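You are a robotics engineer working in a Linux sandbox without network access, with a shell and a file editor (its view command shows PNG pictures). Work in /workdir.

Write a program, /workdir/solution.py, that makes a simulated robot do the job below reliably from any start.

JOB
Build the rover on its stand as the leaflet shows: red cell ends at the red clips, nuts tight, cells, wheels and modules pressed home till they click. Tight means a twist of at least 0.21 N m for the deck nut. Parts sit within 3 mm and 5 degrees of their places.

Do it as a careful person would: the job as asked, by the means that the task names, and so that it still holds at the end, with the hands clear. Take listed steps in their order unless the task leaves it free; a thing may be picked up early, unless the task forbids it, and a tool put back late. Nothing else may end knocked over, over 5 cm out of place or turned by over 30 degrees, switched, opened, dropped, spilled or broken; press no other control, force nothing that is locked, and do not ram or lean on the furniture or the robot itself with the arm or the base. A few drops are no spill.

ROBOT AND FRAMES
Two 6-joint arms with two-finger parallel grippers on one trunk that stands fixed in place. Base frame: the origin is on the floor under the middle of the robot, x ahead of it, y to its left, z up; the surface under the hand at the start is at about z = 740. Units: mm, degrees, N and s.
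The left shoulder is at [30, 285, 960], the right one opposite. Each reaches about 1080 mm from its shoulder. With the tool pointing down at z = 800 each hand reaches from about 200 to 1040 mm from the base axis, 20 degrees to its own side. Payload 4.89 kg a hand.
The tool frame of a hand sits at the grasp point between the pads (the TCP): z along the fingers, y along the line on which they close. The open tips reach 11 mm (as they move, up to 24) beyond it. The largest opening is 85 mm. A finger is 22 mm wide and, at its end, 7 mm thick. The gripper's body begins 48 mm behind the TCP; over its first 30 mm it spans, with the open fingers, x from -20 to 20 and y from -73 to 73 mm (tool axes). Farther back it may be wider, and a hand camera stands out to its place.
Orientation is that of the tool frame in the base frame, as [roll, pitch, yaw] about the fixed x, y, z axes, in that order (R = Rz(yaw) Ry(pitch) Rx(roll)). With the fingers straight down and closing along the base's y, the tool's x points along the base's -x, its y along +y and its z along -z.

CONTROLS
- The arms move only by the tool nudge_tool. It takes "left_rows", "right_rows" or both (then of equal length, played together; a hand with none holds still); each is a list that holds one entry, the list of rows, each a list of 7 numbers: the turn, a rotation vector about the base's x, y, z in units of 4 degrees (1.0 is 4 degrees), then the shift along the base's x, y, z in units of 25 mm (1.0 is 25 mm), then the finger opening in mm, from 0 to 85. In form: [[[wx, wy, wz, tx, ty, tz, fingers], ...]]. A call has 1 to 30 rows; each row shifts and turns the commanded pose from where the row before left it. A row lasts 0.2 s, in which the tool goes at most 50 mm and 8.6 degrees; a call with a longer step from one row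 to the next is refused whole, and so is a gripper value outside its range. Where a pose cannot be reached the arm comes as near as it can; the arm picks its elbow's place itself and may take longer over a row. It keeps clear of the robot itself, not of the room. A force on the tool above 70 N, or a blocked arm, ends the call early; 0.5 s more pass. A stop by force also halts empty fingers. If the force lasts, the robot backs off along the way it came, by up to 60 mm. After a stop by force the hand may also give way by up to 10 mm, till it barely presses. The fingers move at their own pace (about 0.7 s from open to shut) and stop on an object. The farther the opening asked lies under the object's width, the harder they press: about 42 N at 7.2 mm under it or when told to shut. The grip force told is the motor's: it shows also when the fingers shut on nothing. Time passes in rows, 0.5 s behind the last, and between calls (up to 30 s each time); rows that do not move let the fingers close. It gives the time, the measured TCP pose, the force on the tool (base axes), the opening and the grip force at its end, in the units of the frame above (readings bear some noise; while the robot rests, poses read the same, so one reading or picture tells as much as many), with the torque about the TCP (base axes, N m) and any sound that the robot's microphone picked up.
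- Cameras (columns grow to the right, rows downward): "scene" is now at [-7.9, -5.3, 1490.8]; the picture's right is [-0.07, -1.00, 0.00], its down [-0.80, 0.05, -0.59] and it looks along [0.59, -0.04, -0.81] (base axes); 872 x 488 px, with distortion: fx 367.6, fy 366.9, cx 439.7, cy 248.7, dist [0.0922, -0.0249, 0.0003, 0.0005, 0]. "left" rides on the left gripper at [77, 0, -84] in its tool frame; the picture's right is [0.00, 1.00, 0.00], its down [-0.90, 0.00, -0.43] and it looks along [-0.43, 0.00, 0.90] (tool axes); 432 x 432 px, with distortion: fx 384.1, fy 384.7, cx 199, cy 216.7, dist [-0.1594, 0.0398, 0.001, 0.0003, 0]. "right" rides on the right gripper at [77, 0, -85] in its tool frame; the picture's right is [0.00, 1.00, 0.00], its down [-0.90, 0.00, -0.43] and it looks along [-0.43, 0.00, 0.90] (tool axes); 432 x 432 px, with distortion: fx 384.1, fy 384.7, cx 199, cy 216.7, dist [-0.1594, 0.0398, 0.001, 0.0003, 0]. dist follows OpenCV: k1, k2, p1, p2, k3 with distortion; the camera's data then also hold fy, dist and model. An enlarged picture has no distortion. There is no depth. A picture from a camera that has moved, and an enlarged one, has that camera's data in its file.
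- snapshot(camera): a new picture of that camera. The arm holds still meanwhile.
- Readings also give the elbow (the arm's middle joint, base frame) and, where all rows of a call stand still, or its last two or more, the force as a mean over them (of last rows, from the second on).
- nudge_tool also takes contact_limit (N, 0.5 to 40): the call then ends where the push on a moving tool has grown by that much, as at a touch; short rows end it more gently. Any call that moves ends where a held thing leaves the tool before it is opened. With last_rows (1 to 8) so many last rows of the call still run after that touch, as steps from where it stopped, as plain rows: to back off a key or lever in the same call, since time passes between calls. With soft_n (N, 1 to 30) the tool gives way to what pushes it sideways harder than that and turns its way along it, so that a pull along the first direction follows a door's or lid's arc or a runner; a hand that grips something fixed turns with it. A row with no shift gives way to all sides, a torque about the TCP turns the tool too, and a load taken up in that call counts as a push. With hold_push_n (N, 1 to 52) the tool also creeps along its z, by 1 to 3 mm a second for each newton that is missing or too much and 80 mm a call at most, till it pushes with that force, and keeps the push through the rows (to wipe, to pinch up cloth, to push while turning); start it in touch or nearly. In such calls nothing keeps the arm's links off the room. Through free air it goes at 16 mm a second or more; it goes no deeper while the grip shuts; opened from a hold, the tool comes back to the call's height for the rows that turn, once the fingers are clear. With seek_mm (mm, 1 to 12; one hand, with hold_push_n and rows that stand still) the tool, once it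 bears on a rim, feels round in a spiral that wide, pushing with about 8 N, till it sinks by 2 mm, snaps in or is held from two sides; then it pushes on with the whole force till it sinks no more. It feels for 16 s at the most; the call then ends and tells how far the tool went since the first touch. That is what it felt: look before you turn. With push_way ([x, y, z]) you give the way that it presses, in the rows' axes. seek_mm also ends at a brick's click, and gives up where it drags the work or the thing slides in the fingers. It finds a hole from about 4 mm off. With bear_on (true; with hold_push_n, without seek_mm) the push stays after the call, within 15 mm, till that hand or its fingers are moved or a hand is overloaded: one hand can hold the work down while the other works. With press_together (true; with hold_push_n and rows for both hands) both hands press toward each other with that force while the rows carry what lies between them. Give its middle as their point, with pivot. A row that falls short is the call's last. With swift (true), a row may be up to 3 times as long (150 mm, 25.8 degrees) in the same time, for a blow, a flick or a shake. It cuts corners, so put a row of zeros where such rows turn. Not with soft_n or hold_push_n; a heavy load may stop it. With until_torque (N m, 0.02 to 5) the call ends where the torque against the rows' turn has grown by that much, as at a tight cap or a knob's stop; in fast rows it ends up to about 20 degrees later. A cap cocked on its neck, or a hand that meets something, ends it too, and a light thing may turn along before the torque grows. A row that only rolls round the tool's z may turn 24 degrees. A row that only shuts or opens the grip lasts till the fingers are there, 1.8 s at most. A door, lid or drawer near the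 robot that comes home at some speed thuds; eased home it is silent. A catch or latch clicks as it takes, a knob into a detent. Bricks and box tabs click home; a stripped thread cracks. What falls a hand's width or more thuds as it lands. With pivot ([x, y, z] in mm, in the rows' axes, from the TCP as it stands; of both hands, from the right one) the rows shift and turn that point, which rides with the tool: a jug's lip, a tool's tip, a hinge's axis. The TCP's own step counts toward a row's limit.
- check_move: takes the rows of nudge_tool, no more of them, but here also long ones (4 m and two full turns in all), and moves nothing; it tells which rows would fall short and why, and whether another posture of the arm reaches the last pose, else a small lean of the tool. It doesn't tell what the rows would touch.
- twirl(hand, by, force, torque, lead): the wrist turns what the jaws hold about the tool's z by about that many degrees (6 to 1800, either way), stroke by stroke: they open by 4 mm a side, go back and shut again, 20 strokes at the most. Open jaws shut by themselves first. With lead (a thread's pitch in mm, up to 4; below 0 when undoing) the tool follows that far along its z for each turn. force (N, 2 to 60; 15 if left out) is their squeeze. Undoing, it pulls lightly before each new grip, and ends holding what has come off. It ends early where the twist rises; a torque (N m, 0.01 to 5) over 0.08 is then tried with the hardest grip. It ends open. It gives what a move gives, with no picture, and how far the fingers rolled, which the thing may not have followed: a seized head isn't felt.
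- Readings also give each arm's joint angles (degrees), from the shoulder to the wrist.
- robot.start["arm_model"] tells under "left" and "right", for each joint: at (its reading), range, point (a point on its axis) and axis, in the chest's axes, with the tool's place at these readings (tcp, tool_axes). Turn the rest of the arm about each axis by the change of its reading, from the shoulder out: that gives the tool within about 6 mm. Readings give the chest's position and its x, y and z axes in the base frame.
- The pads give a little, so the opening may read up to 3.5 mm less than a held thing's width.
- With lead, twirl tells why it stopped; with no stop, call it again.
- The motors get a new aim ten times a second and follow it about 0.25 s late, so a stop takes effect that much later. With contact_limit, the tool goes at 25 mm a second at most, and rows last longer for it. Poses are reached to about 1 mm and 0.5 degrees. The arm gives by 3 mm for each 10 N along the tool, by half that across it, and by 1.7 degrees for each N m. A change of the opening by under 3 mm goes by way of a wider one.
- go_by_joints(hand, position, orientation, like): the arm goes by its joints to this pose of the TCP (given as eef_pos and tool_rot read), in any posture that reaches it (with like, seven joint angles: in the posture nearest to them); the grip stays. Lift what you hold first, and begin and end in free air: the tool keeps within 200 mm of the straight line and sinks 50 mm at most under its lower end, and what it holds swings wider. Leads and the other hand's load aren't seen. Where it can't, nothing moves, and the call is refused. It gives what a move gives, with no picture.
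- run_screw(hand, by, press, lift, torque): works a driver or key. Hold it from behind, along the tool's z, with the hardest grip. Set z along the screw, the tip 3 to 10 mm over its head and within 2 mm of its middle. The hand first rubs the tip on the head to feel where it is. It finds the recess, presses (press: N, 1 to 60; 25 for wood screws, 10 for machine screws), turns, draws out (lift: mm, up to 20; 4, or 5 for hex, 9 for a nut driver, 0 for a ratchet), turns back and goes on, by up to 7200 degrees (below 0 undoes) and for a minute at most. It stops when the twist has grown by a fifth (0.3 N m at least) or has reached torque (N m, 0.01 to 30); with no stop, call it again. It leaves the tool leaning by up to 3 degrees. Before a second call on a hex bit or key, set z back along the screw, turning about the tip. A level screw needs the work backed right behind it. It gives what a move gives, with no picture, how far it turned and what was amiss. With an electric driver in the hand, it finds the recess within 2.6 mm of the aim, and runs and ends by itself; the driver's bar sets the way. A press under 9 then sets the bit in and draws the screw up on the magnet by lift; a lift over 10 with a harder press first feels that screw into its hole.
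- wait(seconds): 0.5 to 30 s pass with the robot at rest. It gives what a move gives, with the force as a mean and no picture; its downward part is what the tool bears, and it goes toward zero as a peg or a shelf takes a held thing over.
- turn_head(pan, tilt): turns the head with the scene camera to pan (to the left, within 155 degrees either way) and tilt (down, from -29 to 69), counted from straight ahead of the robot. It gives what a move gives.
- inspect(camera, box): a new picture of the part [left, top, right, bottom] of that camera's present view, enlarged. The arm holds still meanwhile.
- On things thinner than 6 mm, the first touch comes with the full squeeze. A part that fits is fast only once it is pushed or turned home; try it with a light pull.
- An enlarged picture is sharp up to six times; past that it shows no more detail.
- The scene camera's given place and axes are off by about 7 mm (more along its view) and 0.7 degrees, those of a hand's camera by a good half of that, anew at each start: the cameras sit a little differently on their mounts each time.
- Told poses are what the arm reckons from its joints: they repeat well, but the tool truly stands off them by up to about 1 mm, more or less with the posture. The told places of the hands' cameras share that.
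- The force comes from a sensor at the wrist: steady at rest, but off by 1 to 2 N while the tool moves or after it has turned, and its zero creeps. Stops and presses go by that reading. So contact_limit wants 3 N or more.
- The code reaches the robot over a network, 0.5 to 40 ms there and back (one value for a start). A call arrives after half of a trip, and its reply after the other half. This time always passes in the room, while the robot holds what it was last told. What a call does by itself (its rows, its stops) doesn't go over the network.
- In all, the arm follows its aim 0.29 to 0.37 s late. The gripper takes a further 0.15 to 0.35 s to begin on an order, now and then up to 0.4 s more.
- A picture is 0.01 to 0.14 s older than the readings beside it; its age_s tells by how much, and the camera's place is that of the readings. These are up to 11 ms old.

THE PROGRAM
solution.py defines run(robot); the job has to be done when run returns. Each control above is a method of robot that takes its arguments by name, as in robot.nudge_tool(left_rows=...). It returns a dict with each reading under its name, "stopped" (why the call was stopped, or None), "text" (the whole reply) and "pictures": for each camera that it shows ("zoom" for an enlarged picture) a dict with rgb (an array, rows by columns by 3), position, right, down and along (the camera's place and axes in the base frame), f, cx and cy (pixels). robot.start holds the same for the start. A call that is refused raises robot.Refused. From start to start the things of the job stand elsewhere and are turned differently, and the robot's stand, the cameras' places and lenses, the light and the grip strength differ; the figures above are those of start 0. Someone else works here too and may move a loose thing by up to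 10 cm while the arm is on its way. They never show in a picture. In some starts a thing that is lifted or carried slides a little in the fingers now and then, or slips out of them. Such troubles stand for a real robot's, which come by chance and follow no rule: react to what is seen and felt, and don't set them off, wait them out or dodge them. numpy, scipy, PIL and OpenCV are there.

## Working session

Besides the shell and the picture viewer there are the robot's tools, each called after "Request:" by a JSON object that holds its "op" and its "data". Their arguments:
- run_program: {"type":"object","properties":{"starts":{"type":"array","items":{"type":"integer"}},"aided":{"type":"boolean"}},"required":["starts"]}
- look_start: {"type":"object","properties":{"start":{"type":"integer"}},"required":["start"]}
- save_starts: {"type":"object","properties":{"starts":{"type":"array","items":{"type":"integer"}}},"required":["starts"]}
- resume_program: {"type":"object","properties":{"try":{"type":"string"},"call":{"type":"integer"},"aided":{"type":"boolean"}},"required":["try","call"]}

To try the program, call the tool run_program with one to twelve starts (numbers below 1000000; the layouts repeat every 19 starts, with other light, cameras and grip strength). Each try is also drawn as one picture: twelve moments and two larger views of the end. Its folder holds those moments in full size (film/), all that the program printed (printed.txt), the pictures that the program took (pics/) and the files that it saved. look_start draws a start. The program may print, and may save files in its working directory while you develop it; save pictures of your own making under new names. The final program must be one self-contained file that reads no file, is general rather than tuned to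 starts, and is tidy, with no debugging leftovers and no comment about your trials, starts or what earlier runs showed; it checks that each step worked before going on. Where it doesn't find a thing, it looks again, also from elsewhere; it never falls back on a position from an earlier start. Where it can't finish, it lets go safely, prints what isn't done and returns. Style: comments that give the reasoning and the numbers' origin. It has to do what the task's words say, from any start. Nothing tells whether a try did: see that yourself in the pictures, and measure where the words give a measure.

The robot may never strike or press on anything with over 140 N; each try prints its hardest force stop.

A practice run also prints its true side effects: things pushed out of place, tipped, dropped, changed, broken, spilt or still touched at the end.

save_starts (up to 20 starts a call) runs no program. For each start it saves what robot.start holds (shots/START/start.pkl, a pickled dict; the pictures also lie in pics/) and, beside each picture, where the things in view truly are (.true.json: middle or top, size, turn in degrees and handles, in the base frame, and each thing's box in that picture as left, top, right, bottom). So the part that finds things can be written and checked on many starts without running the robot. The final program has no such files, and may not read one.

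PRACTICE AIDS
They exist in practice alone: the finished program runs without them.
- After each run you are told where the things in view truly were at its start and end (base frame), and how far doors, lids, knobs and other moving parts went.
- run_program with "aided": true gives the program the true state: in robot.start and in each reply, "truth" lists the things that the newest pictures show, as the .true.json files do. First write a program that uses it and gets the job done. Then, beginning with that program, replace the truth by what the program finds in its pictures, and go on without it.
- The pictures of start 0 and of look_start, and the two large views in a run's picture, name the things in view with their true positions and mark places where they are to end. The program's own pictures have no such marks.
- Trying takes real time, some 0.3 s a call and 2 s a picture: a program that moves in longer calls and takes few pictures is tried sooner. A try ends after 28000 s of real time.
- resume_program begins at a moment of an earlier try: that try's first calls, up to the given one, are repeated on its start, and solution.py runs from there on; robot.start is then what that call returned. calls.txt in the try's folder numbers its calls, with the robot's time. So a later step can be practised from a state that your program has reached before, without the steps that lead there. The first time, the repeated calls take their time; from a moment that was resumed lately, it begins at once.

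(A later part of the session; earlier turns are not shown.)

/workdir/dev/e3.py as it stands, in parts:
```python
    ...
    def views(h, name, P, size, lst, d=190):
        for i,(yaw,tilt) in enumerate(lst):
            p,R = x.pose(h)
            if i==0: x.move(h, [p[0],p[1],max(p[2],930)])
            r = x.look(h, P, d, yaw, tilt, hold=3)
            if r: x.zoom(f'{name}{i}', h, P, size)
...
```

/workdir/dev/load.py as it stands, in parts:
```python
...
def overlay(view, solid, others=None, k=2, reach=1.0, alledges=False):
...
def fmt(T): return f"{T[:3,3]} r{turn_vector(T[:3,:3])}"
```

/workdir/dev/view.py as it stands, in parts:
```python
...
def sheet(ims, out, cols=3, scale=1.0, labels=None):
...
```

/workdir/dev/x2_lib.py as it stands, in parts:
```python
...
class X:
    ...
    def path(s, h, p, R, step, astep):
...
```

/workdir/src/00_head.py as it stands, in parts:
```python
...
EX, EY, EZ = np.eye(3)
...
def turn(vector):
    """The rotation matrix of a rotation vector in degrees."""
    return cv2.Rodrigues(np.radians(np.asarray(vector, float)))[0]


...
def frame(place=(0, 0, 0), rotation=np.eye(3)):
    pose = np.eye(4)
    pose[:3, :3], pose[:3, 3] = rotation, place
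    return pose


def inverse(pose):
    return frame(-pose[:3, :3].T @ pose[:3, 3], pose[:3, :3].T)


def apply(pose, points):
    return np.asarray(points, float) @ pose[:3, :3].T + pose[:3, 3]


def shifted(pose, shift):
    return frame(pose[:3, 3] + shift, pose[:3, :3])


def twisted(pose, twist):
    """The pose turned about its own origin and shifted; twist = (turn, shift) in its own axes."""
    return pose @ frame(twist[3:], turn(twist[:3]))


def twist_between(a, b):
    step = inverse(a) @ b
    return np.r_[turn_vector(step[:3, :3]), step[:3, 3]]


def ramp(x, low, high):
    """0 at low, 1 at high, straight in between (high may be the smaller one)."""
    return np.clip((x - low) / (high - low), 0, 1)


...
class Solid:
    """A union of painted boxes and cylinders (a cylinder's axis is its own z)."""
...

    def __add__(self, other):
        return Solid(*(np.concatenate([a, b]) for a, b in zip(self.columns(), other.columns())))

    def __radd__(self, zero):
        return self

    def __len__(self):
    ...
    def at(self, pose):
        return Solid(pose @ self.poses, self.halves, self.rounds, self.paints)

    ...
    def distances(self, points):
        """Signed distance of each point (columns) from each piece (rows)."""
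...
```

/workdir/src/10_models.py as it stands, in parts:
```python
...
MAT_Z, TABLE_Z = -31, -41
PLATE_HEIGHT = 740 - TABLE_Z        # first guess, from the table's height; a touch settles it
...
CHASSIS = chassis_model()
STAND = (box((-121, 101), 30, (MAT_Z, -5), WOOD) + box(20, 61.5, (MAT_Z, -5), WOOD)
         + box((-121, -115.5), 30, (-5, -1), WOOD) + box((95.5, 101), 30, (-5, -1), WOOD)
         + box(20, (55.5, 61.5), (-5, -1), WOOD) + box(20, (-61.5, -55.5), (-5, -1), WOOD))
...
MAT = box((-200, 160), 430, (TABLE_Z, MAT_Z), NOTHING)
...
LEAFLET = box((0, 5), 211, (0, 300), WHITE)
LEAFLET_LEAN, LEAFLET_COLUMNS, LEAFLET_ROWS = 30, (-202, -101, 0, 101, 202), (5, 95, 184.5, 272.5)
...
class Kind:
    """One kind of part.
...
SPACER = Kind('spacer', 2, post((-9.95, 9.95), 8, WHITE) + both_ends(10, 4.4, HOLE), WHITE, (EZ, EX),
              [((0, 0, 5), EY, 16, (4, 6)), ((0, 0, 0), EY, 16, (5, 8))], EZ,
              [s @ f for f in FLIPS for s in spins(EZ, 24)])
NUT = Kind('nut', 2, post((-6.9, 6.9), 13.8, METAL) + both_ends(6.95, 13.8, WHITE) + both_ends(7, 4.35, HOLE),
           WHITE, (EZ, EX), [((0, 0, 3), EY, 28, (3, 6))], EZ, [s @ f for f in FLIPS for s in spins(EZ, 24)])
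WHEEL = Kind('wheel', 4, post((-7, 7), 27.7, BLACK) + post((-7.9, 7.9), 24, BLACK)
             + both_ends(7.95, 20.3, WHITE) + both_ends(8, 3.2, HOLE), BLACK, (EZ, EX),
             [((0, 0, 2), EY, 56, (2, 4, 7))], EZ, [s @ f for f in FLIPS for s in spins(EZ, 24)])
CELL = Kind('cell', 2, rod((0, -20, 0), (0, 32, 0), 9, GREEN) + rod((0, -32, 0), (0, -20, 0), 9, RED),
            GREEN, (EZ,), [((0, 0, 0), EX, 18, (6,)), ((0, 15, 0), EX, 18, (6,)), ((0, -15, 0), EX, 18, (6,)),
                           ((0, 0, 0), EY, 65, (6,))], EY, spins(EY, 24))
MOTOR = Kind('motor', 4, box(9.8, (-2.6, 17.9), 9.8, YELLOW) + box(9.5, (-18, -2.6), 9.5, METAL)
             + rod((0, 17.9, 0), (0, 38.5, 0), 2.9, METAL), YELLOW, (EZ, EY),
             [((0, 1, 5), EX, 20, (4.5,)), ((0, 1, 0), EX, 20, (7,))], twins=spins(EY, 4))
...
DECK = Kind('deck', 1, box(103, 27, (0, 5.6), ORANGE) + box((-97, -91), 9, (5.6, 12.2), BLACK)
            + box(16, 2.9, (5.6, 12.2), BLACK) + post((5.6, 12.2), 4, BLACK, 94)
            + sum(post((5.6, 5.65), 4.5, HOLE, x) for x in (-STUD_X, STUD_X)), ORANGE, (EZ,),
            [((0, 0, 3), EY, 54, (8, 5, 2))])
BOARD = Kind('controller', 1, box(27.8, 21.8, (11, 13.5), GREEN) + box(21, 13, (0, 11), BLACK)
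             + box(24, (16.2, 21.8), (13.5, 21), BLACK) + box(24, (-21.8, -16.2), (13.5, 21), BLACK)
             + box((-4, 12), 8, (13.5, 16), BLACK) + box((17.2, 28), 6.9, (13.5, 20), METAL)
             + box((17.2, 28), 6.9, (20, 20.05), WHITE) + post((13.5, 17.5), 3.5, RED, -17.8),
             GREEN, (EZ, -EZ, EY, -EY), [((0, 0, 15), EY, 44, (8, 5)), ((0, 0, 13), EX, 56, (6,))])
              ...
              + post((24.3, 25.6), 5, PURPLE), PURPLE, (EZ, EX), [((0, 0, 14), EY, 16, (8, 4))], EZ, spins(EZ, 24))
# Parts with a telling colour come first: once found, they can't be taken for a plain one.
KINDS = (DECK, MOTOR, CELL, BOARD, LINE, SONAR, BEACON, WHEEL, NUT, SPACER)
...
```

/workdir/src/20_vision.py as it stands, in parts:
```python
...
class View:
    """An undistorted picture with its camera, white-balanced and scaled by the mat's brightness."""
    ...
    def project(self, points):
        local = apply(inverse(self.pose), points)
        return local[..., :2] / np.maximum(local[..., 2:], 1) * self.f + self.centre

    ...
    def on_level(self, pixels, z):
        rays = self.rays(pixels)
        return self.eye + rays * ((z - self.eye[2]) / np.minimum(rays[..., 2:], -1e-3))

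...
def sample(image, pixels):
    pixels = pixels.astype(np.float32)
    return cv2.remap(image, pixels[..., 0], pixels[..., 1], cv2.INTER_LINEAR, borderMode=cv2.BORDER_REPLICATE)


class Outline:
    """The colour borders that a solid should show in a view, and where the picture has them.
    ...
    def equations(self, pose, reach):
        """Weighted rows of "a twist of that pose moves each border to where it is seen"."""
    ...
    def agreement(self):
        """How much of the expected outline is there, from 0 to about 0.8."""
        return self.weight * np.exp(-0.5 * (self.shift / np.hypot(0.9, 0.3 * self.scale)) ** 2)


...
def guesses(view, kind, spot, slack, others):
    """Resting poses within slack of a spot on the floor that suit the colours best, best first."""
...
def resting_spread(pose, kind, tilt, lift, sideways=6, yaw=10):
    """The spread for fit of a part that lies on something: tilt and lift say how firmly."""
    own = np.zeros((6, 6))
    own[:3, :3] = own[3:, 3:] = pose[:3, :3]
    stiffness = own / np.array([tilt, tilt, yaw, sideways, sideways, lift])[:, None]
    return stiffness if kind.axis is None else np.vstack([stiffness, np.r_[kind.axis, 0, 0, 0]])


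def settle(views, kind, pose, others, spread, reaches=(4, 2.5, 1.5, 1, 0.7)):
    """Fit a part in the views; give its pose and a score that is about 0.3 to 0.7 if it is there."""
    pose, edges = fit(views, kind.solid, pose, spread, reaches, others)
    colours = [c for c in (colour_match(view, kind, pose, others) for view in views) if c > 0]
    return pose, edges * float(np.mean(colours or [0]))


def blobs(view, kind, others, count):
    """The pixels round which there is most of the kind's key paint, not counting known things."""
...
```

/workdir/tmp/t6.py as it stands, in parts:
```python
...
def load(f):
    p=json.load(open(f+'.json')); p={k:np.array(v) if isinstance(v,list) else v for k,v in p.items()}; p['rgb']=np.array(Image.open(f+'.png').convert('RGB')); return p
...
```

```bash
cd /workdir && cat dev/load.py dev/dims.py dev/view.py; cat dev/x2_lib.py dev/e4.py
```

```text
import glob, pickle, sys, time, json
sys.path.insert(0,'/workdir/dev')
for f in sorted(glob.glob('/workdir/src/*.py')): exec(compile(open(f).read(), f, 'exec'))
from view import sheet
np.set_printoptions(precision=2, suppress=True, linewidth=170)
def overlay(view, solid, others=None, k=2, reach=1.0, alledges=False):
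    im = cv2.resize(view.raw, None, fx=k, fy=k, interpolation=cv2.INTER_CUBIC)
    def dot(p,c): cv2.circle(im, tuple(int(round(x*16)) for x in (p+.5)*k-.5), 14, c, -1, cv2.LINE_AA, 4)
    if alledges:
        P,_,_ = solid.edges(view.eye, 3/view.scale(solid.poses[0,:3,3])); px = view.project(P)
        vis = solid.cast(view.eye, view.rays(px))[0] > np.linalg.norm(P-view.eye,axis=1)-.6
        for p in px[vis]: dot(p,(255,255,0))
        return im
    o = Outline(view, solid, reach, others)
    for p,a in zip(o.pixels,o.agreement()): dot(p, (0,255,0) if a>.3 else (255,0,255))
    return im
def fmt(T): return f"{T[:3,3]} r{turn_vector(T[:3,:3])}"
exec(open('/workdir/dev/load.py').read())
def calibrate(views, solid, pose, reaches=(6,5,4,3,2,1.5,1,.7), fixed=None):
    mount=np.eye(4)
    for reach in reaches:
        A=[np.diag(1/np.array([5,5,5,50,50,50,1,1,1,5,5,5.]))]; b=[np.zeros(12)]
        for v in views:
            v.pose=v.told@mount; o=Outline(v,solid.at(pose),reach)
            J,r=o.equations(pose,reach); K,_=o.equations(v.pose,reach)
            A.append(np.hstack([J,-K])); b.append(r)
        x=np.linalg.lstsq(np.vstack(A),np.concatenate(b),rcond=None)[0]
        pose=twisted(pose,x[:6]); mount=twisted(mount,x[6:])
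    for v in views: v.pose=v.told@mount
    return pose,mount
def dims(views, solid, pose, reaches=(2,1.5,1,1,.7), perview=0.0):
    S=Solid(*[c.copy() for c in solid.columns()]); M=len(S); V=len(views)
    for reach in reaches:
        A=[np.diag(np.r_[np.full(6*M,1/6.),np.full(3*V,1/max(perview,1e-3))])]; b=[np.zeros(6*M+3*V)]
        for vi,v in enumerate(views):
            W=S.at(pose); o=Outline(v,W,reach); J,r=o.equations(pose,reach)
            if not len(r): continue
            g=J[:,3:]; P=apply(inverse(pose),o.points); rows=np.zeros((len(r),6*M+3*V)); rows[:,6*M+3*vi:6*M+3*vi+3]=-g@pose[:3,:3].T
            for i,k in enumerate(o.pieces):
                T=S.poses[k]; l=apply(inverse(T),P[i])/S.halves[k]; gl=g[i]@T[:3,:3]
                if S.rounds[k]:
                    rows[i,6*k:6*k+6]=[gl[0],gl[1],gl[0]*l[0]+gl[1]*l[1],0,gl[2]*(l[2]<-.999),gl[2]*(l[2]>.999)]
                else:
                    rows[i,6*k:6*k+6]=[gl[a]*(l[a]*s>.999) for a in range(3) for s in (-1,1)]
            A.append(rows); b.append(r)
        A=np.vstack(A); x=np.linalg.lstsq(A,np.concatenate(b),rcond=None)[0]; sd=np.sqrt(np.diag(np.linalg.inv(A.T@A)))
        for vi,v in enumerate(views): v.pose=shifted(v.pose,x[6*M+3*vi:6*M+3*vi+3])
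        for k in range(M):
            d=x[6*k:6*k+6].copy()
            if S.rounds[k]:
                if S.halves[k][2]<.2: d[4]=d[5]=0
                S.poses[k]=S.poses[k]@frame([d[0],d[1],(d[4]+d[5])/2]); S.halves[k]+=[d[2],d[2],(d[5]-d[4])/2]
            else:
                S.poses[k]=S.poses[k]@frame((d[0::2]+d[1::2])/2); S.halves[k]=np.maximum(S.halves[k]+(d[1::2]-d[0::2])/2,.01)
    names='BLUE RED ORANGE YELLOW GREEN TEAL PURPLE BLACK WHITE WOOD METAL HOLE'.split()
    for k in range(M):
        c=S.poses[k][:3,3]; h=S.halves[k]; q=['?' if s>1 else '' for s in sd[6*k:6*k+6]]
        if S.rounds[k]:
            a=S.poses[k][:3,2]*h[2]; print(k,names[S.paints[k]],'rod',(c-a).round(1),q[4],(c+a).round(1),q[5],'r',round(h[0],2),q[2])
        else: print(k,names[S.paints[k]],'box',*[f'({c[a]-h[a]:.1f}{q[2*a]},{c[a]+h[a]:.1f}{q[2*a+1]})' for a in range(3)])
    return S
import sys, pickle, numpy as np, cv2
from PIL import Image
def sheet(ims, out, cols=3, scale=1.0, labels=None):
    ims=[cv2.resize(i,None,fx=scale,fy=scale,interpolation=cv2.INTER_CUBIC if scale>1 else cv2.INTER_AREA) for i in ims]
    H=max(i.shape[0] for i in ims); W=max(i.shape[1] for i in ims)
    rows=-(-len(ims)//cols)
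    S=np.zeros((rows*H,cols*W,3),np.uint8)
    for k,i in enumerate(ims):
        i=i.copy()
        if labels: cv2.putText(i,str(labels[k]),(4,16),0,0.55,(255,255,0),1,cv2.LINE_AA)
        S[k//cols*H:k//cols*H+i.shape[0],k%cols*W:k%cols*W+i.shape[1]]=i
    Image.fromarray(S).save(out)
if __name__=='__main__':
    d=pickle.load(open(sys.argv[1]+'/shots.pkl','rb'))
    cols=int(sys.argv[2]); sc=float(sys.argv[3]); names=sys.argv[4:] or list(d)
    sheet([d[n]['rgb'] for n in names],'tmp/v.png',cols,sc,names)
import numpy as np, pickle, time, cv2
from scipy.spatial.transform import Rotation as Rot
np.set_printoptions(precision=2, suppress=True, linewidth=160)
HOME = np.diag([-1., 1., -1.])
def rz(a): return Rot.from_euler('z', a, degrees=True).as_matrix()
def ry(a): return Rot.from_euler('y', a, degrees=True).as_matrix()
def rx(a): return Rot.from_euler('x', a, degrees=True).as_matrix()
def down(yaw=0, tilt=0): return rz(yaw) @ HOME @ ry(tilt)
def exp(w): return cv2.Rodrigues(np.asarray(w,float))[0]
def log(R): return Rot.from_matrix(R).as_rotvec()
class Kin:
    def __init__(s, m, chest=np.array([0,0,960.])):
        k=[0,1,3,4,5,6]
        s.at=np.array(m['at'])[k]; s.rng=np.array(m['range'])[k]; s.pt=np.array(m['point'])[k]+chest
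        s.ax=np.array(m['axis'])[k]; s.ax/=np.linalg.norm(s.ax,axis=1)[:,None]
        s.tcp=np.array(m['tcp'])+chest; s.R=np.array(m['tool_axes']).T
    def fk(s,q):
        R=np.eye(3); t=np.zeros(3); pts=[]; axs=[]
        for i in range(6):
            pts.append(R@s.pt[i]+t); axs.append(R@s.ax[i])
            Q=exp(s.ax[i]*np.radians(q[i]-s.at[i]))
            t=t+R@(s.pt[i]-Q@s.pt[i]); R=R@Q
        return R@s.tcp+t, R@s.R, np.array(pts), np.array(axs)
    def ik(s,p,R,q):
        q=np.array(q,float)
        for it in range(40):
            p1,R1,pts,axs=s.fk(q)
            e=np.r_[p-p1,300*log(R@R1.T)]
            if np.linalg.norm(e)<.1: break
            J=np.vstack([np.cross(axs,p1-pts).T,300*axs.T])
            dq=np.degrees(J.T@np.linalg.solve(J@J.T+25*np.eye(6),e))
            q=np.clip(q+dq*min(1,15/abs(dq).max()),s.rng[:,0]+3,s.rng[:,1]-3)
        return q,np.linalg.norm(e)
class X:
    def __init__(s, robot, model=None):
        s.r = robot; s.last = dict(robot.start); s.grip = {h: min(85., robot.start[h+'_width']) for h in ('left','right')}; s.shots = {}
        s.kin = {h: Kin((model or robot.start['arm_model'])[h]) for h in s.grip}
    def upd(s, r):
        s.last.update({k: v for k, v in r.items() if k != 'pictures'}); return r
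    def pose(s, h):
        return np.array(s.last[h+'_eef_pos']), Rot.from_euler('xyz', s.last[h+'_tool_rot'], degrees=True).as_matrix()
    def path(s, h, p, R, step, astep):
        p0, R0 = s.pose(h); q0 = np.array(s.last[h+'_joint angles'])[[0,1,3,4,5,6]]
        a = np.cross(R0[:,2], R[:,2]); n_ = np.linalg.norm(a)
        swing = a/max(n_,1e-9)*np.arctan2(n_, R0[:,2]@R[:,2])
        tw = log((exp(swing)@R0).T@R)[2]
        for t in (tw, tw-np.sign(tw)*2*np.pi):
            n = max(1, int(np.ceil(max(np.linalg.norm(p-p0)/step, np.degrees(np.linalg.norm(swing)+abs(t))/astep))))
            P = [(p0+(p-p0)*f, exp(swing*f)@R0@exp([0,0,t*f])) for f in np.arange(n+1)/n]
            q = q0
            for pp, RR in P[1:]:
                q, e = s.kin[h].ik(pp, RR, q)
                if e > 1: break
            else: return P
        return None
    def move(s, h, p=None, R=None, grip=None, step=40, astep=8, hold=1, **kw):
        p0, R0 = s.pose(h)
        p = p0 if p is None else np.array(p, float); R = R0 if R is None else R
        if grip is not None: s.grip[h] = grip
        P = s.path(h, p, R, step, astep)
        if P is None:
            print('UNREACHABLE', h, p); return None
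        rows = [[*np.degrees(log(b[1]@a[1].T))/4, *(b[0]-a[0])/25, s.grip[h]] for a, b in zip(P, P[1:])] + [[0]*6+[s.grip[h]]]*hold
        return s.rows(h, rows, **kw)
    def rows(s, h, rows, **kw):
        for i in range(0, len(rows), 30):
            r = s.upd(s.r.nudge_tool(**{h+'_rows': [[list(map(float, x)) for x in rows[i:i+30]]]}, **kw))
            if r['stopped']:
                print('  stopped:', r['stopped']); break
        return r
    def shot(s, name, cam, box=None):
        r = s.r.inspect(camera=cam, box=box) if box else s.r.snapshot(camera=cam)
        p = dict(r['pictures']['zoom' if box else cam])
        if cam != 'scene': p['tool'] = s.pose(cam); p['width'] = s.last[cam+'_width']
        p['cam'] = cam; p['tools'] = {h:(s.pose(h), s.last[h+'_width']) for h in s.grip}
        s.shots[name] = p
        return p
    def save(s): pickle.dump(s.shots, open('shots.pkl', 'wb'))
    def look(s, h, target, dist, yaw, tilt=0, **kw):
        R = down(yaw, tilt)
        cam = np.array([77, 0, -84.]); al = np.array([-.43, 0, .903])
        return s.move(h, np.array(target) - R @ (cam + al*dist), R, **kw)
    def zoom(s, name, cam, P, size):
        if cam == 'scene':
            c = s.r.start['pictures']['scene']; pos, A = c['position'], np.array([c['right'],c['down'],c['along']])
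        else:
            c = s.r.start['pictures'][cam]; p, R = s.pose(cam); pos = p+R@[77,0,-84.]; A = np.array([[0,1,0],[-.903,0,-.43],[-.43,0,.903]])@R.T
        d = A@(np.array(P)-pos); x = d[:2]/d[2]; r2 = x@x; x = x*(1+c['dist'][0]*r2+c['dist'][1]*r2*r2)
        u, v = x*c['f']+[c['cx'],c['cy']]; w = size*c['f']/d[2]/2; H,W = c['rgb'].shape[:2]
        return s.shot(name, cam, [int(max(0,u-w)),int(max(0,v-w)),int(min(W,u+w)),int(min(H,v+w))])
    def say(s, h, tag=''):
        l = s.last
        extra = [x for x in l['text'].split('\n') if not x.startswith(('left_','right_','chest','head','time_s','left j','right j'))]
        print(tag, l['time_s'], l[h+'_eef_pos'], l[h+'_tool_rot'], 'F', l[h+'_contact_force'], 'T', l[h+'_wrist_torque'], 'w', l[h+'_width'], l[h+'_gripper_force'], *extra)
def run(robot):
    x = X(robot)
    x.move('left', [350,620,1050]); x.move('right', [350,-620,1050])
    c = robot.start['pictures']['scene']
    hsv = cv2.cvtColor(c['rgb'], cv2.COLOR_RGB2HSV); m = ((abs(hsv[...,0].astype(int)-109)<7)&(hsv[...,1]>130)).astype(np.uint8)
    n,l,st,ce = cv2.connectedComponentsWithStats(m); k = 1+st[1:,4].argmax()
    u = cv2.undistortPoints(ce[k][None,None], np.array([[c['f'],0,c['cx']],[0,c['fy'],c['cy']],[0,0,1]]), c['dist'])[0,0]
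    d = c['along']+u[0]*c['right']+u[1]*c['down']; C = c['position']+d*(781-c['position'][2])/d[2]
    def tile(name, xr, yr, z=(740,790)):
        P = np.array([[C[0]+a,C[1]+b,zz] for a in xr for b in yr for zz in z])
        A = np.array([c['right'],c['down'],c['along']]); q=(P-c['position'])@A.T; q=q[:,:2]/q[:,2:]; r2=(q*q).sum(1)[:,None]
        px = q*(1+c['dist'][0]*r2+c['dist'][1]*r2*r2)*c['f']+[c['cx'],c['cy']]
        lo=np.maximum(px.min(0),0); hi=np.minimum(px.max(0),[872,488])
        x.shot(name,'scene',[int(v) for v in (*lo,*hi)])
    tile('L',(-290,200),(-40,540)); tile('R',(-290,200),(-540,40)); tile('M',(-150,400),(-250,250),(740,900))
    x.shots['C']=C
    x.save()
```

```bash
cd /workdir && python3 -c "
import pickle,sys
sys.path.insert(0,'dev')
from view import sheet
for s in (0,3,9,10,11,12,14,17):
    d=pickle.load(open(f'runs/007_start{s}/shots.pkl','rb'))
    print(s,d['C'],[ (k,d[k]['rgb'].shape,round(d[k]['f'])) for k in 'LRM'])
d=pickle.load(open(f'runs/007_start17/shots.pkl','rb'))
e=pickle.load(open(f'runs/007_start9/shots.pkl','rb'))
sheet([d[k]['rgb'] for k in 'LRM']+[e[k]['rgb'] for k in 'LRM'],'tmp/v.png',3,0.9)
"; ls runs runs/007_start17 shots/0 shots/0/pics
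```

```text
0 [563.14899681   6.0662562  781.        ] [('L', (487, 872, 3), 888), ('R', (487, 872, 3), 943), ('M', (487, 872, 3), 866)]
3 [613.65694023 -43.16969648 781.        ] [('L', (487, 872, 3), 858), ('R', (487, 872, 3), 957), ('M', (487, 872, 3), 886)]
9 [523.57307096 -47.80767532 781.        ] [('L', (487, 872, 3), 882), ('R', (487, 872, 3), 914), ('M', (487, 872, 3), 837)]
10 [469.88980599 -45.79845524 781.        ] [('L', (487, 872, 3), 681), ('R', (487, 872, 3), 783), ('M', (487, 872, 3), 710)]
11 [615.4389211   53.51536615 781.        ] [('L', (487, 872, 3), 988), ('R', (487, 872, 3), 922), ('M', (487, 872, 3), 906)]
12 [591.20422899 -60.22880485 781.        ] [('L', (487, 872, 3), 1010), ('R', (487, 872, 3), 1009), ('M', (487, 872, 3), 919)]
14 [526.34897087   1.80484288 781.        ] [('L', (487, 872, 3), 886), ('R', (487, 872, 3), 916), ('M', (487, 872, 3), 833)]
17 [523.51742446  64.06981619 781.        ] [('L', (487, 872, 3), 923), ('R', (487, 872, 3), 946), ('M', (487, 872, 3), 850)]
runs:
002_start1
003_start1
004_start1
005_start8
006_start8
007_start0
007_start10
007_start11
007_start12
007_start14
007_start17
007_start3
007_start9

runs/007_start17:
calls.txt
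film
film.png
pics
printed.txt
shots.pkl
solution.py

shots/0:
pics
start.pkl

shots/0/pics:
000_left.json
000_left.png
000_left.true.json
000_right.json
000_right.png
000_right.true.json
000_scene.json
000_scene.png
000_scene.true.json
```

View /workdir/tmp/v.png

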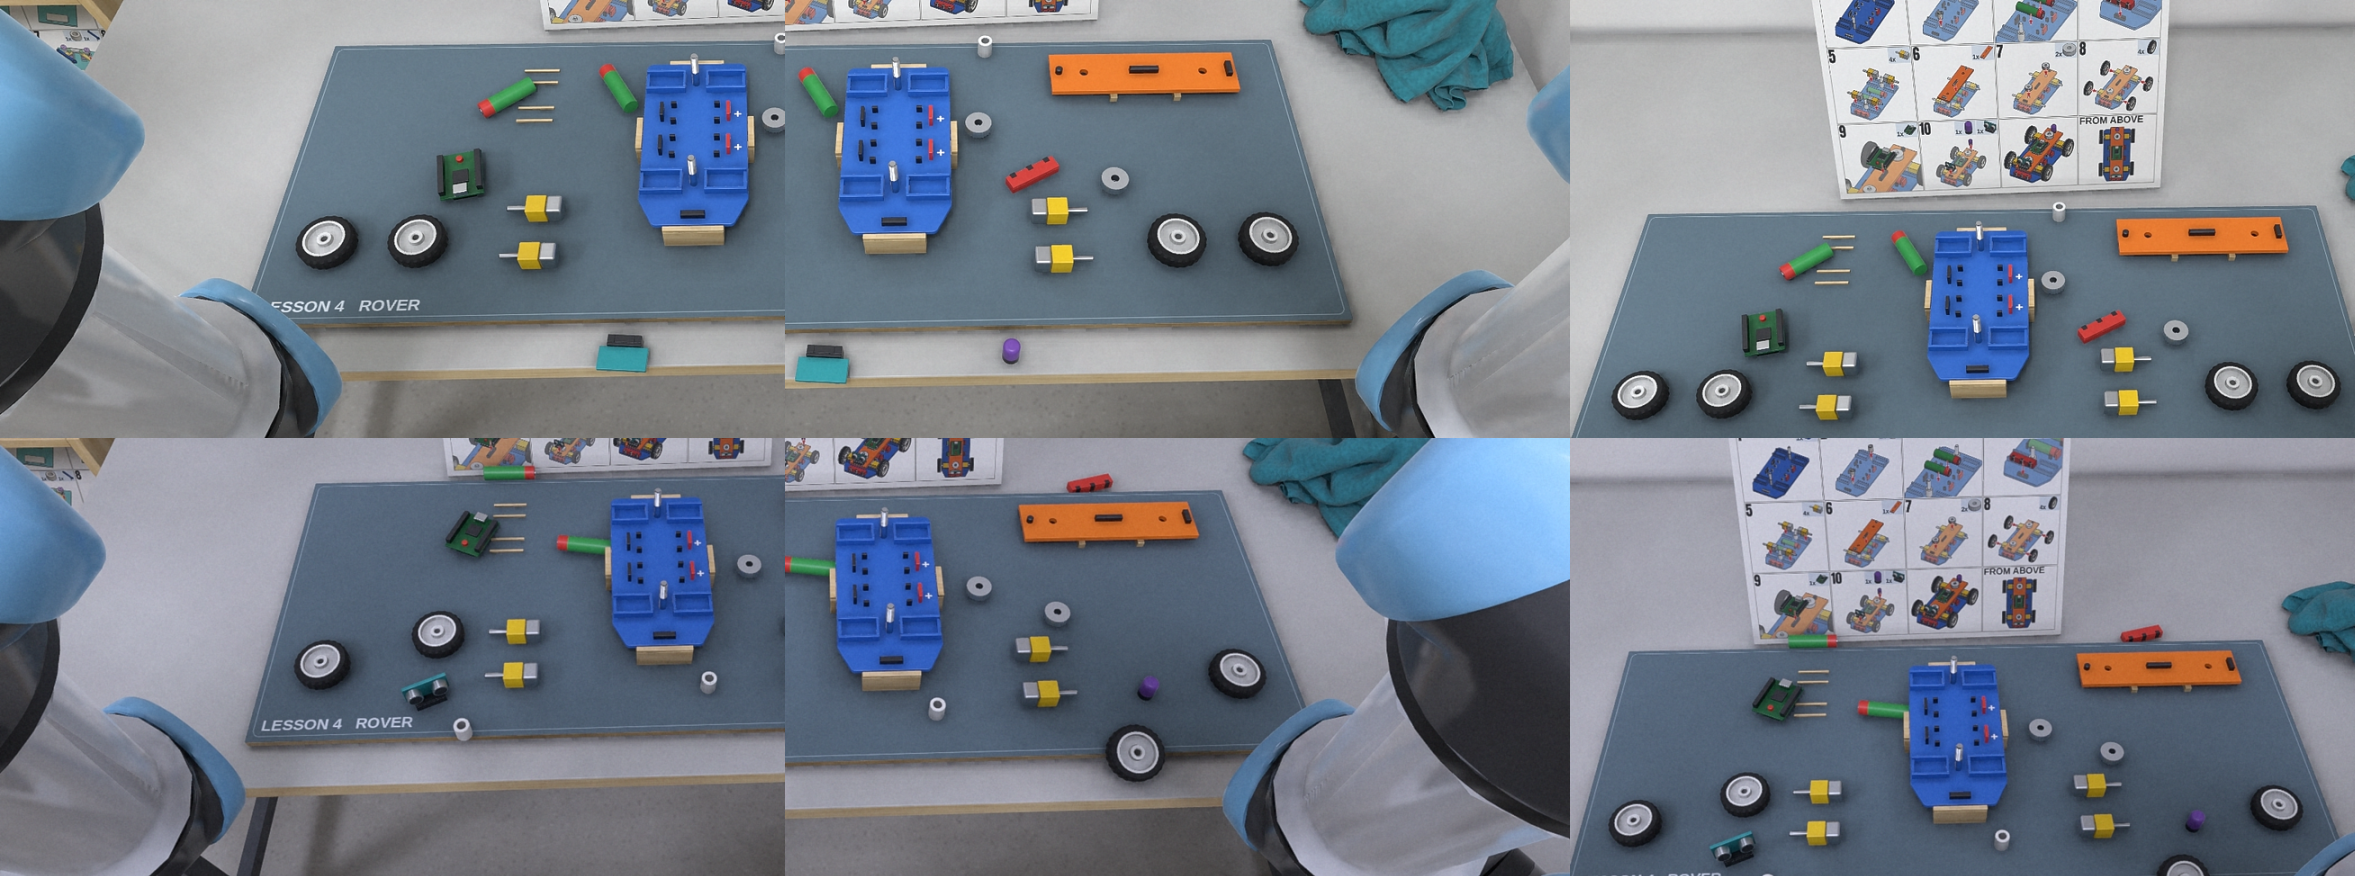

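View /workdir/start0/pics/000_scene.png

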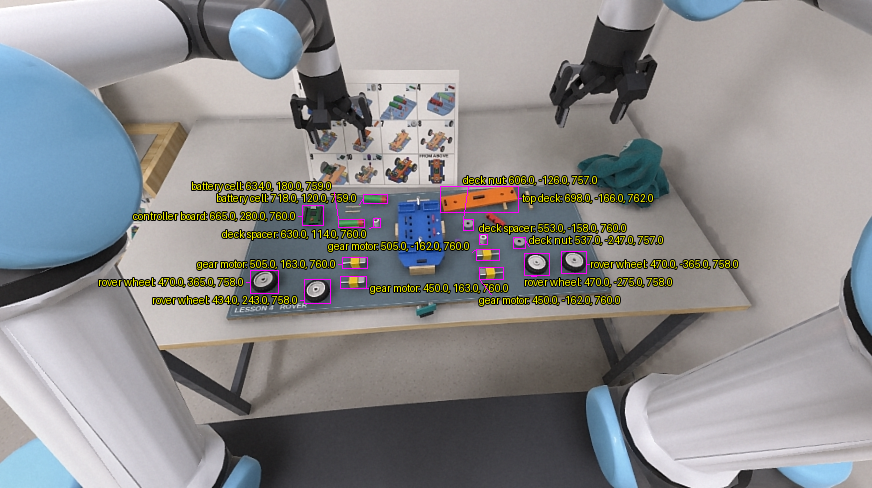

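```bash
cd /workdir && cat shots/17/pics/000_scene.true.json | head -50; python3 -c "
import pickle
d=pickle.load(open('shots/17/start.pkl','rb'))
print(d.keys()); print(d['arm_model']); print(d['text']); print({k:(v if k!='rgb' else v.shape) for k,v in d['pictures']['scene'].items()})
"
```

```text
{"time_s": 0.0, "things": [{"name": "gear motor", "centre": [400.0, 212.0, 760.0], "size": [20.0, 20.0, 57.0], "yaw": 90.0, "tilt": 90, "foot_top_z": [750.0, 770.0], "box": [316, 263, 345, 276]}, {"name": "gear motor", "centre": [400.0, -113.0, 760.0], "size": [20.0, 20.0, 57.0], "yaw": 90.0, "tilt": 90, "foot_top_z": [750.0, 770.0], "box": [473, 261, 501, 273]}, {"name": "gear motor", "centre": [455.0, 212.0, 760.0], "size": [20.0, 20.0, 57.0], "yaw": 90.0, "tilt": 90, "foot_top_z": [750.0, 770.0], "box": [320, 241, 349, 254]}, {"name": "gear motor", "centre": [455.0, -113.0, 760.0], "size": [20.0, 20.0, 57.0], "yaw": 90.0, "tilt": 90, "foot_top_z": [750.0, 770.0], "box": [472, 238, 499, 251]}, {"name": "deck spacer", "centre": [679.0, -46.0, 760.0], "size": [16.0, 16.0, 20.0], "yaw": 154.0, "tilt": 0, "foot_top_z": [750.0, 770.0], "box": [448, 163, 454, 174]}, {"name": "deck spacer", "centre": [316.0, 428.0, 747.0], "size": [16.0, 16.0, 20.0], "yaw": -93.0, "tilt": 90, "foot_top_z": [737.0, 758.0], "box": [206, 306, 219, 319]}, {"name": "top deck", "centre": [635.0, -220.0, 765.0], "size": [54.0, 206.0, 14.0], "yaw": 0.0, "tilt": 0, "foot_top_z": [758.0, 771.0], "box": [480, 171, 570, 191]}, {"name": "rover wheel", "centre": [420.0, 325.0, 758.0], "size": [56.0, 56.0, 16.0], "yaw": -90.0, "tilt": 0, "foot_top_z": [750.0, 766.0], "box": [262, 250, 292, 275]}, {"name": "rover wheel", "centre": [420.0, -225.0, 758.0], "size": [56.0, 56.0, 16.0], "yaw": -90.0, "tilt": 0, "foot_top_z":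 [750.0, 766.0], "box": [526, 246, 554, 271]}, {"name": "rover wheel", "centre": [420.0, 415.0, 758.0], "size": [56.0, 56.0, 16.0], "yaw": -90.0, "tilt": 0, "foot_top_z": [750.0, 766.0], "box": [215, 250, 248, 276]}, {"name": "rover wheel", "centre": [420.0, -315.0, 758.0], "size": [56.0, 56.0, 16.0], "yaw": -90.0, "tilt": 0, "foot_top_z": [750.0, 766.0], "box": [568, 245, 598, 270]}, {"name": "battery cell", "centre": [616.0, 139.0, 759.0], "size": [65.0, 18.0, 18.0], "yaw": 30.0, "tilt": 11, "foot_top_z": [748.0, 769.0], "box": [365, 178, 383, 202]}, {"name": "deck nut", "centre": [566.0, -35.0, 757.0], "size": [28.0, 28.0, 14.0], "yaw": -49.0, "tilt": 0, "foot_top_z": [750.0, 764.0], "box": [442, 199, 454, 211]}, {"name": "battery cell", "centre": [604.0, 263.0, 759.0], "size": [65.0, 18.0, 18.0], "yaw": 127.0, "tilt": 56, "foot_top_z": [746.0, 771.0], "box": [306, 184, 335, 204]}, {"name": "deck nut", "centre": [491.0, -172.0, 757.0], "size": [28.0, 28.0, 14.0], "yaw": -26.0, "tilt": 0, "foot_top_z": [750.0, 764.0], "box": [504, 225, 517, 238]}, {"name": "controller board", "centre": [497.0, 294.0, 760.0], "size": [44.0, 56.0, 21.0], "yaw": 102.0, "tilt": 0, "foot_top_z": [750.0, 771.0], "box": [286, 218, 310, 243]}]}dict_keys(['stopped', 'text', 'time_s', 'left_eef_pos', 'left_tool_rot', 'left_contact_force', 'left_wrist_torque', 'left_width', 'left_gripper_force', 'left_joint angles', 'left_elbow', 'right_eef_pos', 'right_tool_rot', 'right_contact_force', 'right_wrist_torque', 'right_width', 'right_gripper_force', 'right_joint angles', 'right_elbow', 'chest position', 'chest axes', 'head pan, tilt', 'pictures', 'arm_model'])
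{'left': {'at': [4.97, 8.13, 0.0, 94.64, 102.75, 89.98, 4.99], 'range': [[-170.0, 170.0], [-95.0, 112.0], [0.0, 0.0], [2.0, 164.0], [-66.0, 273.0], [-170.0, 170.0], [-175.0, 175.0]], 'point': [[60.0, 420.0, 0.0], [48.0, 282.5, 0.0], [48.0, 282.5, 0.0], [119.3, 407.8, 420.7], [500.2, 374.7, 334.1], [489.1, 248.1, 334.1], [588.7, 239.4, 234.0]], 'axis': [[0.0, 0.0, -1.0], [0.0867, 0.9962, 0.0], [0.0, 0.0, 0.0], [0.0867, 0.9962, 0.0], [-0.0867, -0.9962, 0.0], [0.9962, -0.0867, -0.0004], [0.0004, 0.0003, 1.0]], 'slides': [False, False, False, False, False, False, False], 'tcp': [588.7, 239.4, 92.0], 'tool_axes': [[-1.0, -0.0002, 0.0004], [-0.0002, 1.0, -0.0003], [-0.0004, -0.0003, -1.0]]}, 'right': {'at': [13.67, 5.0, 0.0, 96.13, 101.06, 89.97, 13.73], 'range': [[-170.0, 170.0], [-95.0, 112.0], [0.0, 0.0], [2.0, 164.0], [-66.0, 273.0], [-170.0, 170.0], [-175.0, 175.0]], 'point': [[60.0, -420.0, 0.0], [27.4, -285.9, 0.0], [27.4, -285.9, 0.0], [94.4, -404.4, 423.4], [468.1, -313.5, 347.7], [438.1, -190.1, 347.7], [535.1, -166.5, 247.6]], 'axis': [[0.0, 0.0, 1.0], [-0.2364, 0.9717, 0.0], [0.0, 0.0, 0.0], [-0.2364, 0.9717, 0.0], [0.2364, -0.9717, 0.0], [-0.9717, -0.2364, 0.0013], [-0.0013, 0.0002, -1.0]], 'slides': [False, False, False, False, False, False, False], 'tcp': [534.9, -166.4, 105.5], 'tool_axes': [[-1.0, 0.001, 0.0013], [0.001, 1.0, 0.0002], [-0.0013, 0.0002, -1.0]]}}
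time_s: 0.0
left_eef_pos: [588.8, 239.5, 1051.9]
left_tool_rot: [-180.0, 0.0, 180.0]
left_contact_force: [0.0, 0.0, 0.0]
left_wrist_torque: [0.0, 0.0, 0.0]
left_width: 85.0
left_gripper_force: 0.0
left_joint angles: [5.0, 8.1, 0.0, 94.6, 102.8, 90.0, 5.0]
left_elbow: [119.0, 407.9, 1381.1]
right_eef_pos: [534.9, -166.4, 1065.6]
right_tool_rot: [-180.0, -0.1, 179.9]
right_contact_force: [0.0, 0.0, 0.0]
right_wrist_torque: [0.0, 0.0, 0.0]
right_width: 85.0
right_gripper_force: 0.1
right_joint angles: [13.7, 5.0, 0.0, 96.1, 101.1, 90.0, 13.7]
right_elbow: [94.0, -403.9, 1383.1]
chest position: [0.0, 0.0, 960.1]
chest axes: [[1.0, 0.0, 0.0], [0.0, 1.0, 0.0], [0.0, 0.0, 1.0]]
head pan, tilt: [-0.4, 57.5]
{'position': array([-1.2100e+01, -5.0000e-01,  1.4857e+03]), 'right': array([-0.0072, -1.    ,  0.    ]), 'down': array([-0.843 ,  0.0061, -0.5379]), 'along': array([ 0.5379, -0.0039, -0.843 ]), 'f': 392.0, 'cx': 439.7, 'cy': 248.7, 'fy': 391.2, 'dist': array([ 0.0922, -0.0249,  0.0003,  0.0005,  0.    ]), 'model': 'radial', 'age_s': 0.049, 'rgb': (488, 872, 3)}
```

```bash
cd /workdir
cat > src/30_bench.py <<'EOF'


# ---------------------------------------------------------------------------- what lies where

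def calibrate(views, pose, pose_spread, mount_spread, reaches):
    """Fit the chassis and the camera's seat on its mount together; give both and the match."""
    guess, mount = pose, np.eye(4)
    stiffness = np.diag(1 / np.array([*pose_spread, *mount_spread], float))
    for reach in reaches:
        rows = [(stiffness, stiffness @ np.r_[twist_between(pose, guess), twist_between(mount, np.eye(4))])]
        for view in views:
            outline = Outline(view, CHASSIS.at(pose), reach)
            by_chassis, shifts = outline.equations(pose, reach)
            rows.append((np.hstack([by_chassis, -outline.equations(view.pose, reach)[0]]), shifts))
        step = np.linalg.lstsq(*(np.concatenate(r) for r in zip(*rows)), rcond=None)[0]
        pose, mount = twisted(pose, step[:6]), twisted(mount, step[6:])
        for view in views:
            view.pose = view.pose @ twisted(np.eye(4), step[6:])
    return pose, mount, min(float(Outline(v, CHASSIS.at(pose), 1).agreement().mean()) for v in views)


def find_chassis(view):
    """The chassis' pose in a picture that shows all of it, and the match."""
    found = [(np.eye(4), 0)]
    for pixel in blobs(view, PLATE, None, 3):
        spot = view.on_level(pixel, PLATE_HEIGHT) - 5 * EZ
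        for guess in guesses(view, PLATE, spot, 60, None)[:2]:
            found.append(settle([view], PLATE, guess, None, (0.01, 0.01, 10, 20, 20, 0.01), (8, 6, 4, 3, 2, 1.5)))
    return max(found, key=lambda f: f[1])


def mat_gains(view, rover):
    """The white balance that gives the mat its known colour."""
    points = np.array([(x, y, MAT_Z) for x in range(-180, 150, 10) for y in range(-400, 400, 10) if abs(y) > 85])
    pixels = view.project(apply(rover, points))
    colours = sample(view.raw, pixels[view.inside(pixels)][None])[0] + 1.0
    gains = MAT_COLOUR / np.median(colours / colours.mean(1, keepdims=True), 0)
    return gains / gains.mean()


def find_leaflet(view, rover):
    """The leaflet's pose, by the dark lines between its drawings."""
    grey = view.hsv[..., 2]
    lines = cv2.GaussianBlur(ramp(cv2.morphologyEx(grey, cv2.MORPH_BLACKHAT, np.ones((5, 5))), 0.02, 0.15), (0, 0), 1.2)
    grid = np.array([(0, y, z) for y in LEAFLET_COLUMNS for z in np.arange(5, 180, 6)]
                    + [(0, y, z) for z in LEAFLET_ROWS[:3] for y in np.arange(-200, 200, 6)], float)
    leaning = grid @ turn(EY * LEAFLET_LEAN).T

    def best(xs, ys, yaws):
        places = np.array([(x, y, TABLE_Z) for x in xs for y in ys])
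        tops = []
        for yaw in yaws:
            pixels = view.project(apply(rover, places[:, None] + leaning @ turn(EZ * yaw).T))
            dark = (sample(lines, pixels) * view.inside(pixels)).mean(1)
            tops.append((dark.max(), *places[dark.argmax(), :2], yaw))
        return max(tops)

    score, x, y, yaw = best(np.arange(150, 280, 3), np.arange(-240, 240, 3), np.arange(-14, 14.1, 1))
    return rover @ frame((x, y, TABLE_Z), turn(EZ * yaw) @ turn(EY * LEAFLET_LEAN)), score


class Part:
    def __init__(self, kind, pose, score=0.0):
        self.kind, self.pose, self.score = kind, pose, score

    def solid(self):
        return self.kind.solid.at(self.pose)

    def middle(self):
        return apply(self.pose, self.kind.middle)


class Bench:
    """What is known to lie on the table."""

    def __init__(self, rover):
        self.rover, self.leaflet = rover, None
        self.loose, self.fitted = [], []

    def fixed(self):
        """The rover as far as it is built, its stand and the leaflet."""
        return (CHASSIS + STAND).at(self.rover) + LEAFLET.at(self.leaflet) + sum(p.solid() for p in self.fitted)

    def things(self, but=None):
        return sum((part.solid() for part in self.loose if part is not but), self.fixed())

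    def levels(self, kind, spot):
        """The heights at which a part may lie at this spot."""
        x, y, _ = apply(inverse(self.rover), spot)
        inside = -MAT.distances(np.array([[x, y, MAT_Z - 5]]))[0, 0] if max(abs(x + 20) - 180, abs(y) - 430) > 0 else min(180 - abs(x + 20), 430 - abs(y))
        levels = [MAT_Z] * int(inside > -20) + [TABLE_Z] * int(inside < 10)
        if kind is DECK:
            levels = [MAT_Z + 8, MAT_Z]
        return [self.rover[2, 3] + level for level in levels]

    def detect(self, views, kind, pixel, slack, others):
        """The best fit of such a part round a pixel of the first view."""
        view, found = views[0], [Part(kind, np.eye(4))]
        for level in self.levels(kind, view.on_level(pixel, self.rover[2, 3] + MAT_Z + 5)):
            spot = view.on_level(pixel, level + 10) - 10 * EZ
            near = others.near(spot, kind.radius + slack + 50)
            for guess in guesses(view, kind, spot, slack, near):
                spread = resting_spread(guess, kind, 1, 0.5)
                found.append(Part(kind, *settle(views, kind, guess, near, spread, (4, 2.5, 1.5))))
        return max(found, key=lambda part: part.score)
EOF
python3 - <<'EOF'
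import re
p='/workdir/src/10_models.py'
s=open(p).read()
s=s.replace("# Parts with a telling colour come first","PLATE = Kind('chassis', 1, CHASSIS, BLUE, (EZ,), [])\n# Parts with a telling colour come first")
s=s.replace("""    def __add__""","""    def __add__""")
open(p,'w').write(s)
p='/workdir/src/00_head.py'
s=open(p).read()
s=s.replace("""    def __add__(self, other):
        return Solid(""","""    def __add__(self, other):
        if not isinstance(other, Solid):                # the zero of an empty sum
            return self
        return Solid(""").replace("""    def __radd__(self, zero):
        return self
""","""    __radd__ = __add__
""")
open(p,'w').write(s)
EOF
cat > dev/t_survey.py <<'EOF'
exec(open('/workdir/dev/load.py').read())
NAMES={'gear motor':MOTOR,'deck spacer':SPACER,'top deck':DECK,'rover wheel':WHEEL,'battery cell':CELL,'deck nut':NUT,'controller board':BOARD}
ims=[]
for s in map(int,sys.argv[1:]):
    d=pickle.load(open(f'runs/007_start{s}/shots.pkl','rb'))
    tr=json.load(open(f'shots/{s}/pics/000_scene.true.json'))['things']
    o=np.mean([t['centre'] for t in tr if t['name']=='gear motor'],0)+[107.5,0,21]
    t=time.time(); M=View(d['M']); T,sc=find_chassis(M); print(s,'chassis',fmt(T),round(sc,2),'true',o,round(time.time()-t,1))
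    g=mat_gains(M,T); print(' gains',g)
    V=[View(d[k],gains=g) for k in 'MLR']
    # pretend the hands measured the rover
    R=frame(o); first=frame(rotation=np.eye(3))
    sh=R@inverse(T)
    for v in V: v.pose=shifted(v.pose,o-T[:3,3])
    _,mount,q=calibrate(V,R,[.01]*6,[.7,.7,.7,7,7,12],(4,3,2,1.5,1)); print(' mount',fmt(inverse(V[0].told)@V[0].pose),q)
    t=time.time(); b=Bench(R); b.leaflet,sc=find_leaflet(V[0],R); print(' leaflet',fmt(inverse(R)@b.leaflet),sc,round(time.time()-t,1))
    for kind in KINDS:
        t=time.time(); others=b.things(); c=[]
        for v in V[1:]:
            for px in blobs(v,kind,others,kind.count+4):
                c.append((b.detect([v],kind,px,10+kind.radius*.25,others),v))
        c.sort(key=lambda p:-p[0].score); got=[]; rej=[]
        for p,v in c:
            if any(np.linalg.norm(p.middle()-q.middle())<kind.radius+4 for q in got+rej): continue
            (got if len(got)<kind.count and p.score>.1 else rej).append(p)
        def err(p):
            e=[np.array(t['centre'])-p.middle() for t in tr if NAMES.get(t['name']) is kind]
            return min(e,key=np.linalg.norm).round(0) if e else p.middle().round(0)
        print('  ',kind.name,round(time.time()-t,1),[(round(p.score,2),*err(p)) for p in got],'rej',[(round(p.score,2),*(p.middle()-o).round(0)[:2]) for p in rej[:2]])
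        b.loose+=got
    ims+=[overlay(v,b.things(),k=1,alledges=True) for v in V[1:]]
sheet(ims[:8],'tmp/v.png',2)
EOF
sed -i 's/^np.set_printoptions(precision=2, suppress=True, linewidth=170)/np.set_printoptions(precision=2, suppress=True, linewidth=170, legacy="1.25")/' dev/load.py
python3 dev/t_survey.py 17 9
```

```text
17 chassis [541.07  62.42 781.  ] r[-0.  -0.   0.7] 0.32 true [535.   49.5 781. ] 12.1
 gains [1.03 1.   0.97]
 mount [ 3.43  8.08 13.12] r[0.23 0.53 0.47] 0.5923721457259713
 leaflet [201. -21. -41.] r[-0.52 30.    1.95] 0.3604727 13.6
   deck 9.4 [(0.31, -8.0, 17.0, 9.0)] rej [(0.0, -535.0, -50.0)]
   motor 4.8 [(0.71, 0.0, 1.0, 0.0), (0.7, 1.0, 1.0, 0.0), (0.66, 1.0, 1.0, 0.0), (0.63, 1.0, 1.0, 0.0)] rej [(0.0, -535.0, -39.0)]
   cell 2.1 [(0.55, -1.0, 1.0, 0.0), (0.54, 0.0, 0.0, 0.0)] rej [(0.03, -32.0, 257.0), (0.0, -535.0, -50.0)]
   controller 6.1 [(0.45, 1.0, 0.0, -0.0)] rej [(0.0, -535.0, -50.0)]
   line sensor 1.9 [(0.63, 503.0, -90.0, 756.0)] rej []
   sonar 6.4 [(0.71, 298.0, 113.0, 748.0)] rej [(0.06, 86.0, -559.0), (0.03, 116.0, -670.0)]
   beacon 0.3 [(0.49, 307.0, -58.0, 753.0)] rej []
   wheel 10.6 [(0.57, 1.0, 1.0, 0.0), (0.55, 1.0, 1.0, 0.0), (0.51, 1.0, 1.0, 0.0), (0.13, 7.0, -2.0, -20.0)] rej [(0.08, 33.0, -90.0), (0.08, -252.0, 633.0)]
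   nut 8.1 [(0.76, 0.0, 1.0, -0.0), (0.74, -0.0, 1.0, -0.0)] rej [(0.1, 178.0, 761.0), (0.08, -211.0, 88.0)]
   spacer 6.3 [(0.12, -397.0, -391.0, -3.0), (0.11, -4.0, 289.0, -1.0)] rej [(0.11, -131.0, -660.0), (0.11, 173.0, -58.0)]
9 chassis [543.79 -49.81 781.  ] r[ 0.    0.   -0.69] 0.31 true [535.  -50.5 781. ] 12.2
 gains [1.05 1.02 0.93]
 mount [  0.21  18.45 -11.63] r[ 0.71  0.1  -0.92] 0.5453779786771343
 leaflet [183.  54. -41.] r[-0.52 30.    1.95] 0.28739306 17.8
   deck 10.4 [(0.32, -1.0, -12.0, 1.0)] rej [(0.0, -535.0, 50.0)]
   motor 4.8 [(0.69, -0.0, 0.0, 0.0), (0.69, 1.0, -0.0, 0.0), (0.68, 0.0, 0.0, 0.0), (0.68, 0.0, -1.0, 0.0)] rej [(0.0, -535.0, 61.0)]
   cell 2.8 [(0.49, 0.0, 1.0, 0.0), (0.47, -5.0, -1.0, 4.0)] rej [(0.06, 70.0, 228.0), (0.0, -535.0, 50.0)]
   controller 6.0 [(0.44, 0.0, 0.0, -0.0)] rej [(0.0, -535.0, 50.0)]
   line sensor 3.2 [(0.55, 713.0, -318.0, 746.0)] rej []
   sonar 5.1 [(0.45, 376.0, 196.0, 767.0)] rej [(0.06, 217.0, -498.0), (0.04, 223.0, -677.0)]
   beacon 0.3 [(0.5, 402.0, -316.0, 763.0)] rej []
   wheel 10.3 [(0.58, 1.0, 1.0, 0.0), (0.52, 1.0, 1.0, 0.0), (0.22, 230.0, 184.0, -10.0), (0.1, 130.0, 94.0, -11.0)] rej [(0.07, -326.0, 435.0), (0.07, -182.0, 681.0)]
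   nut 7.6 [(0.73, -0.0, 1.0, -0.0), (0.72, 0.0, 1.0, -0.0)] rej [(0.14, -202.0, 213.0), (0.12, -108.0, -370.0)]
   spacer 7.0 [(0.65, 1.0, 0.0, 0.0), (0.6, -4.0, -2.0, 10.0)] rej [(0.2, -192.0, -234.0), (0.17, -104.0, -361.0)]
```

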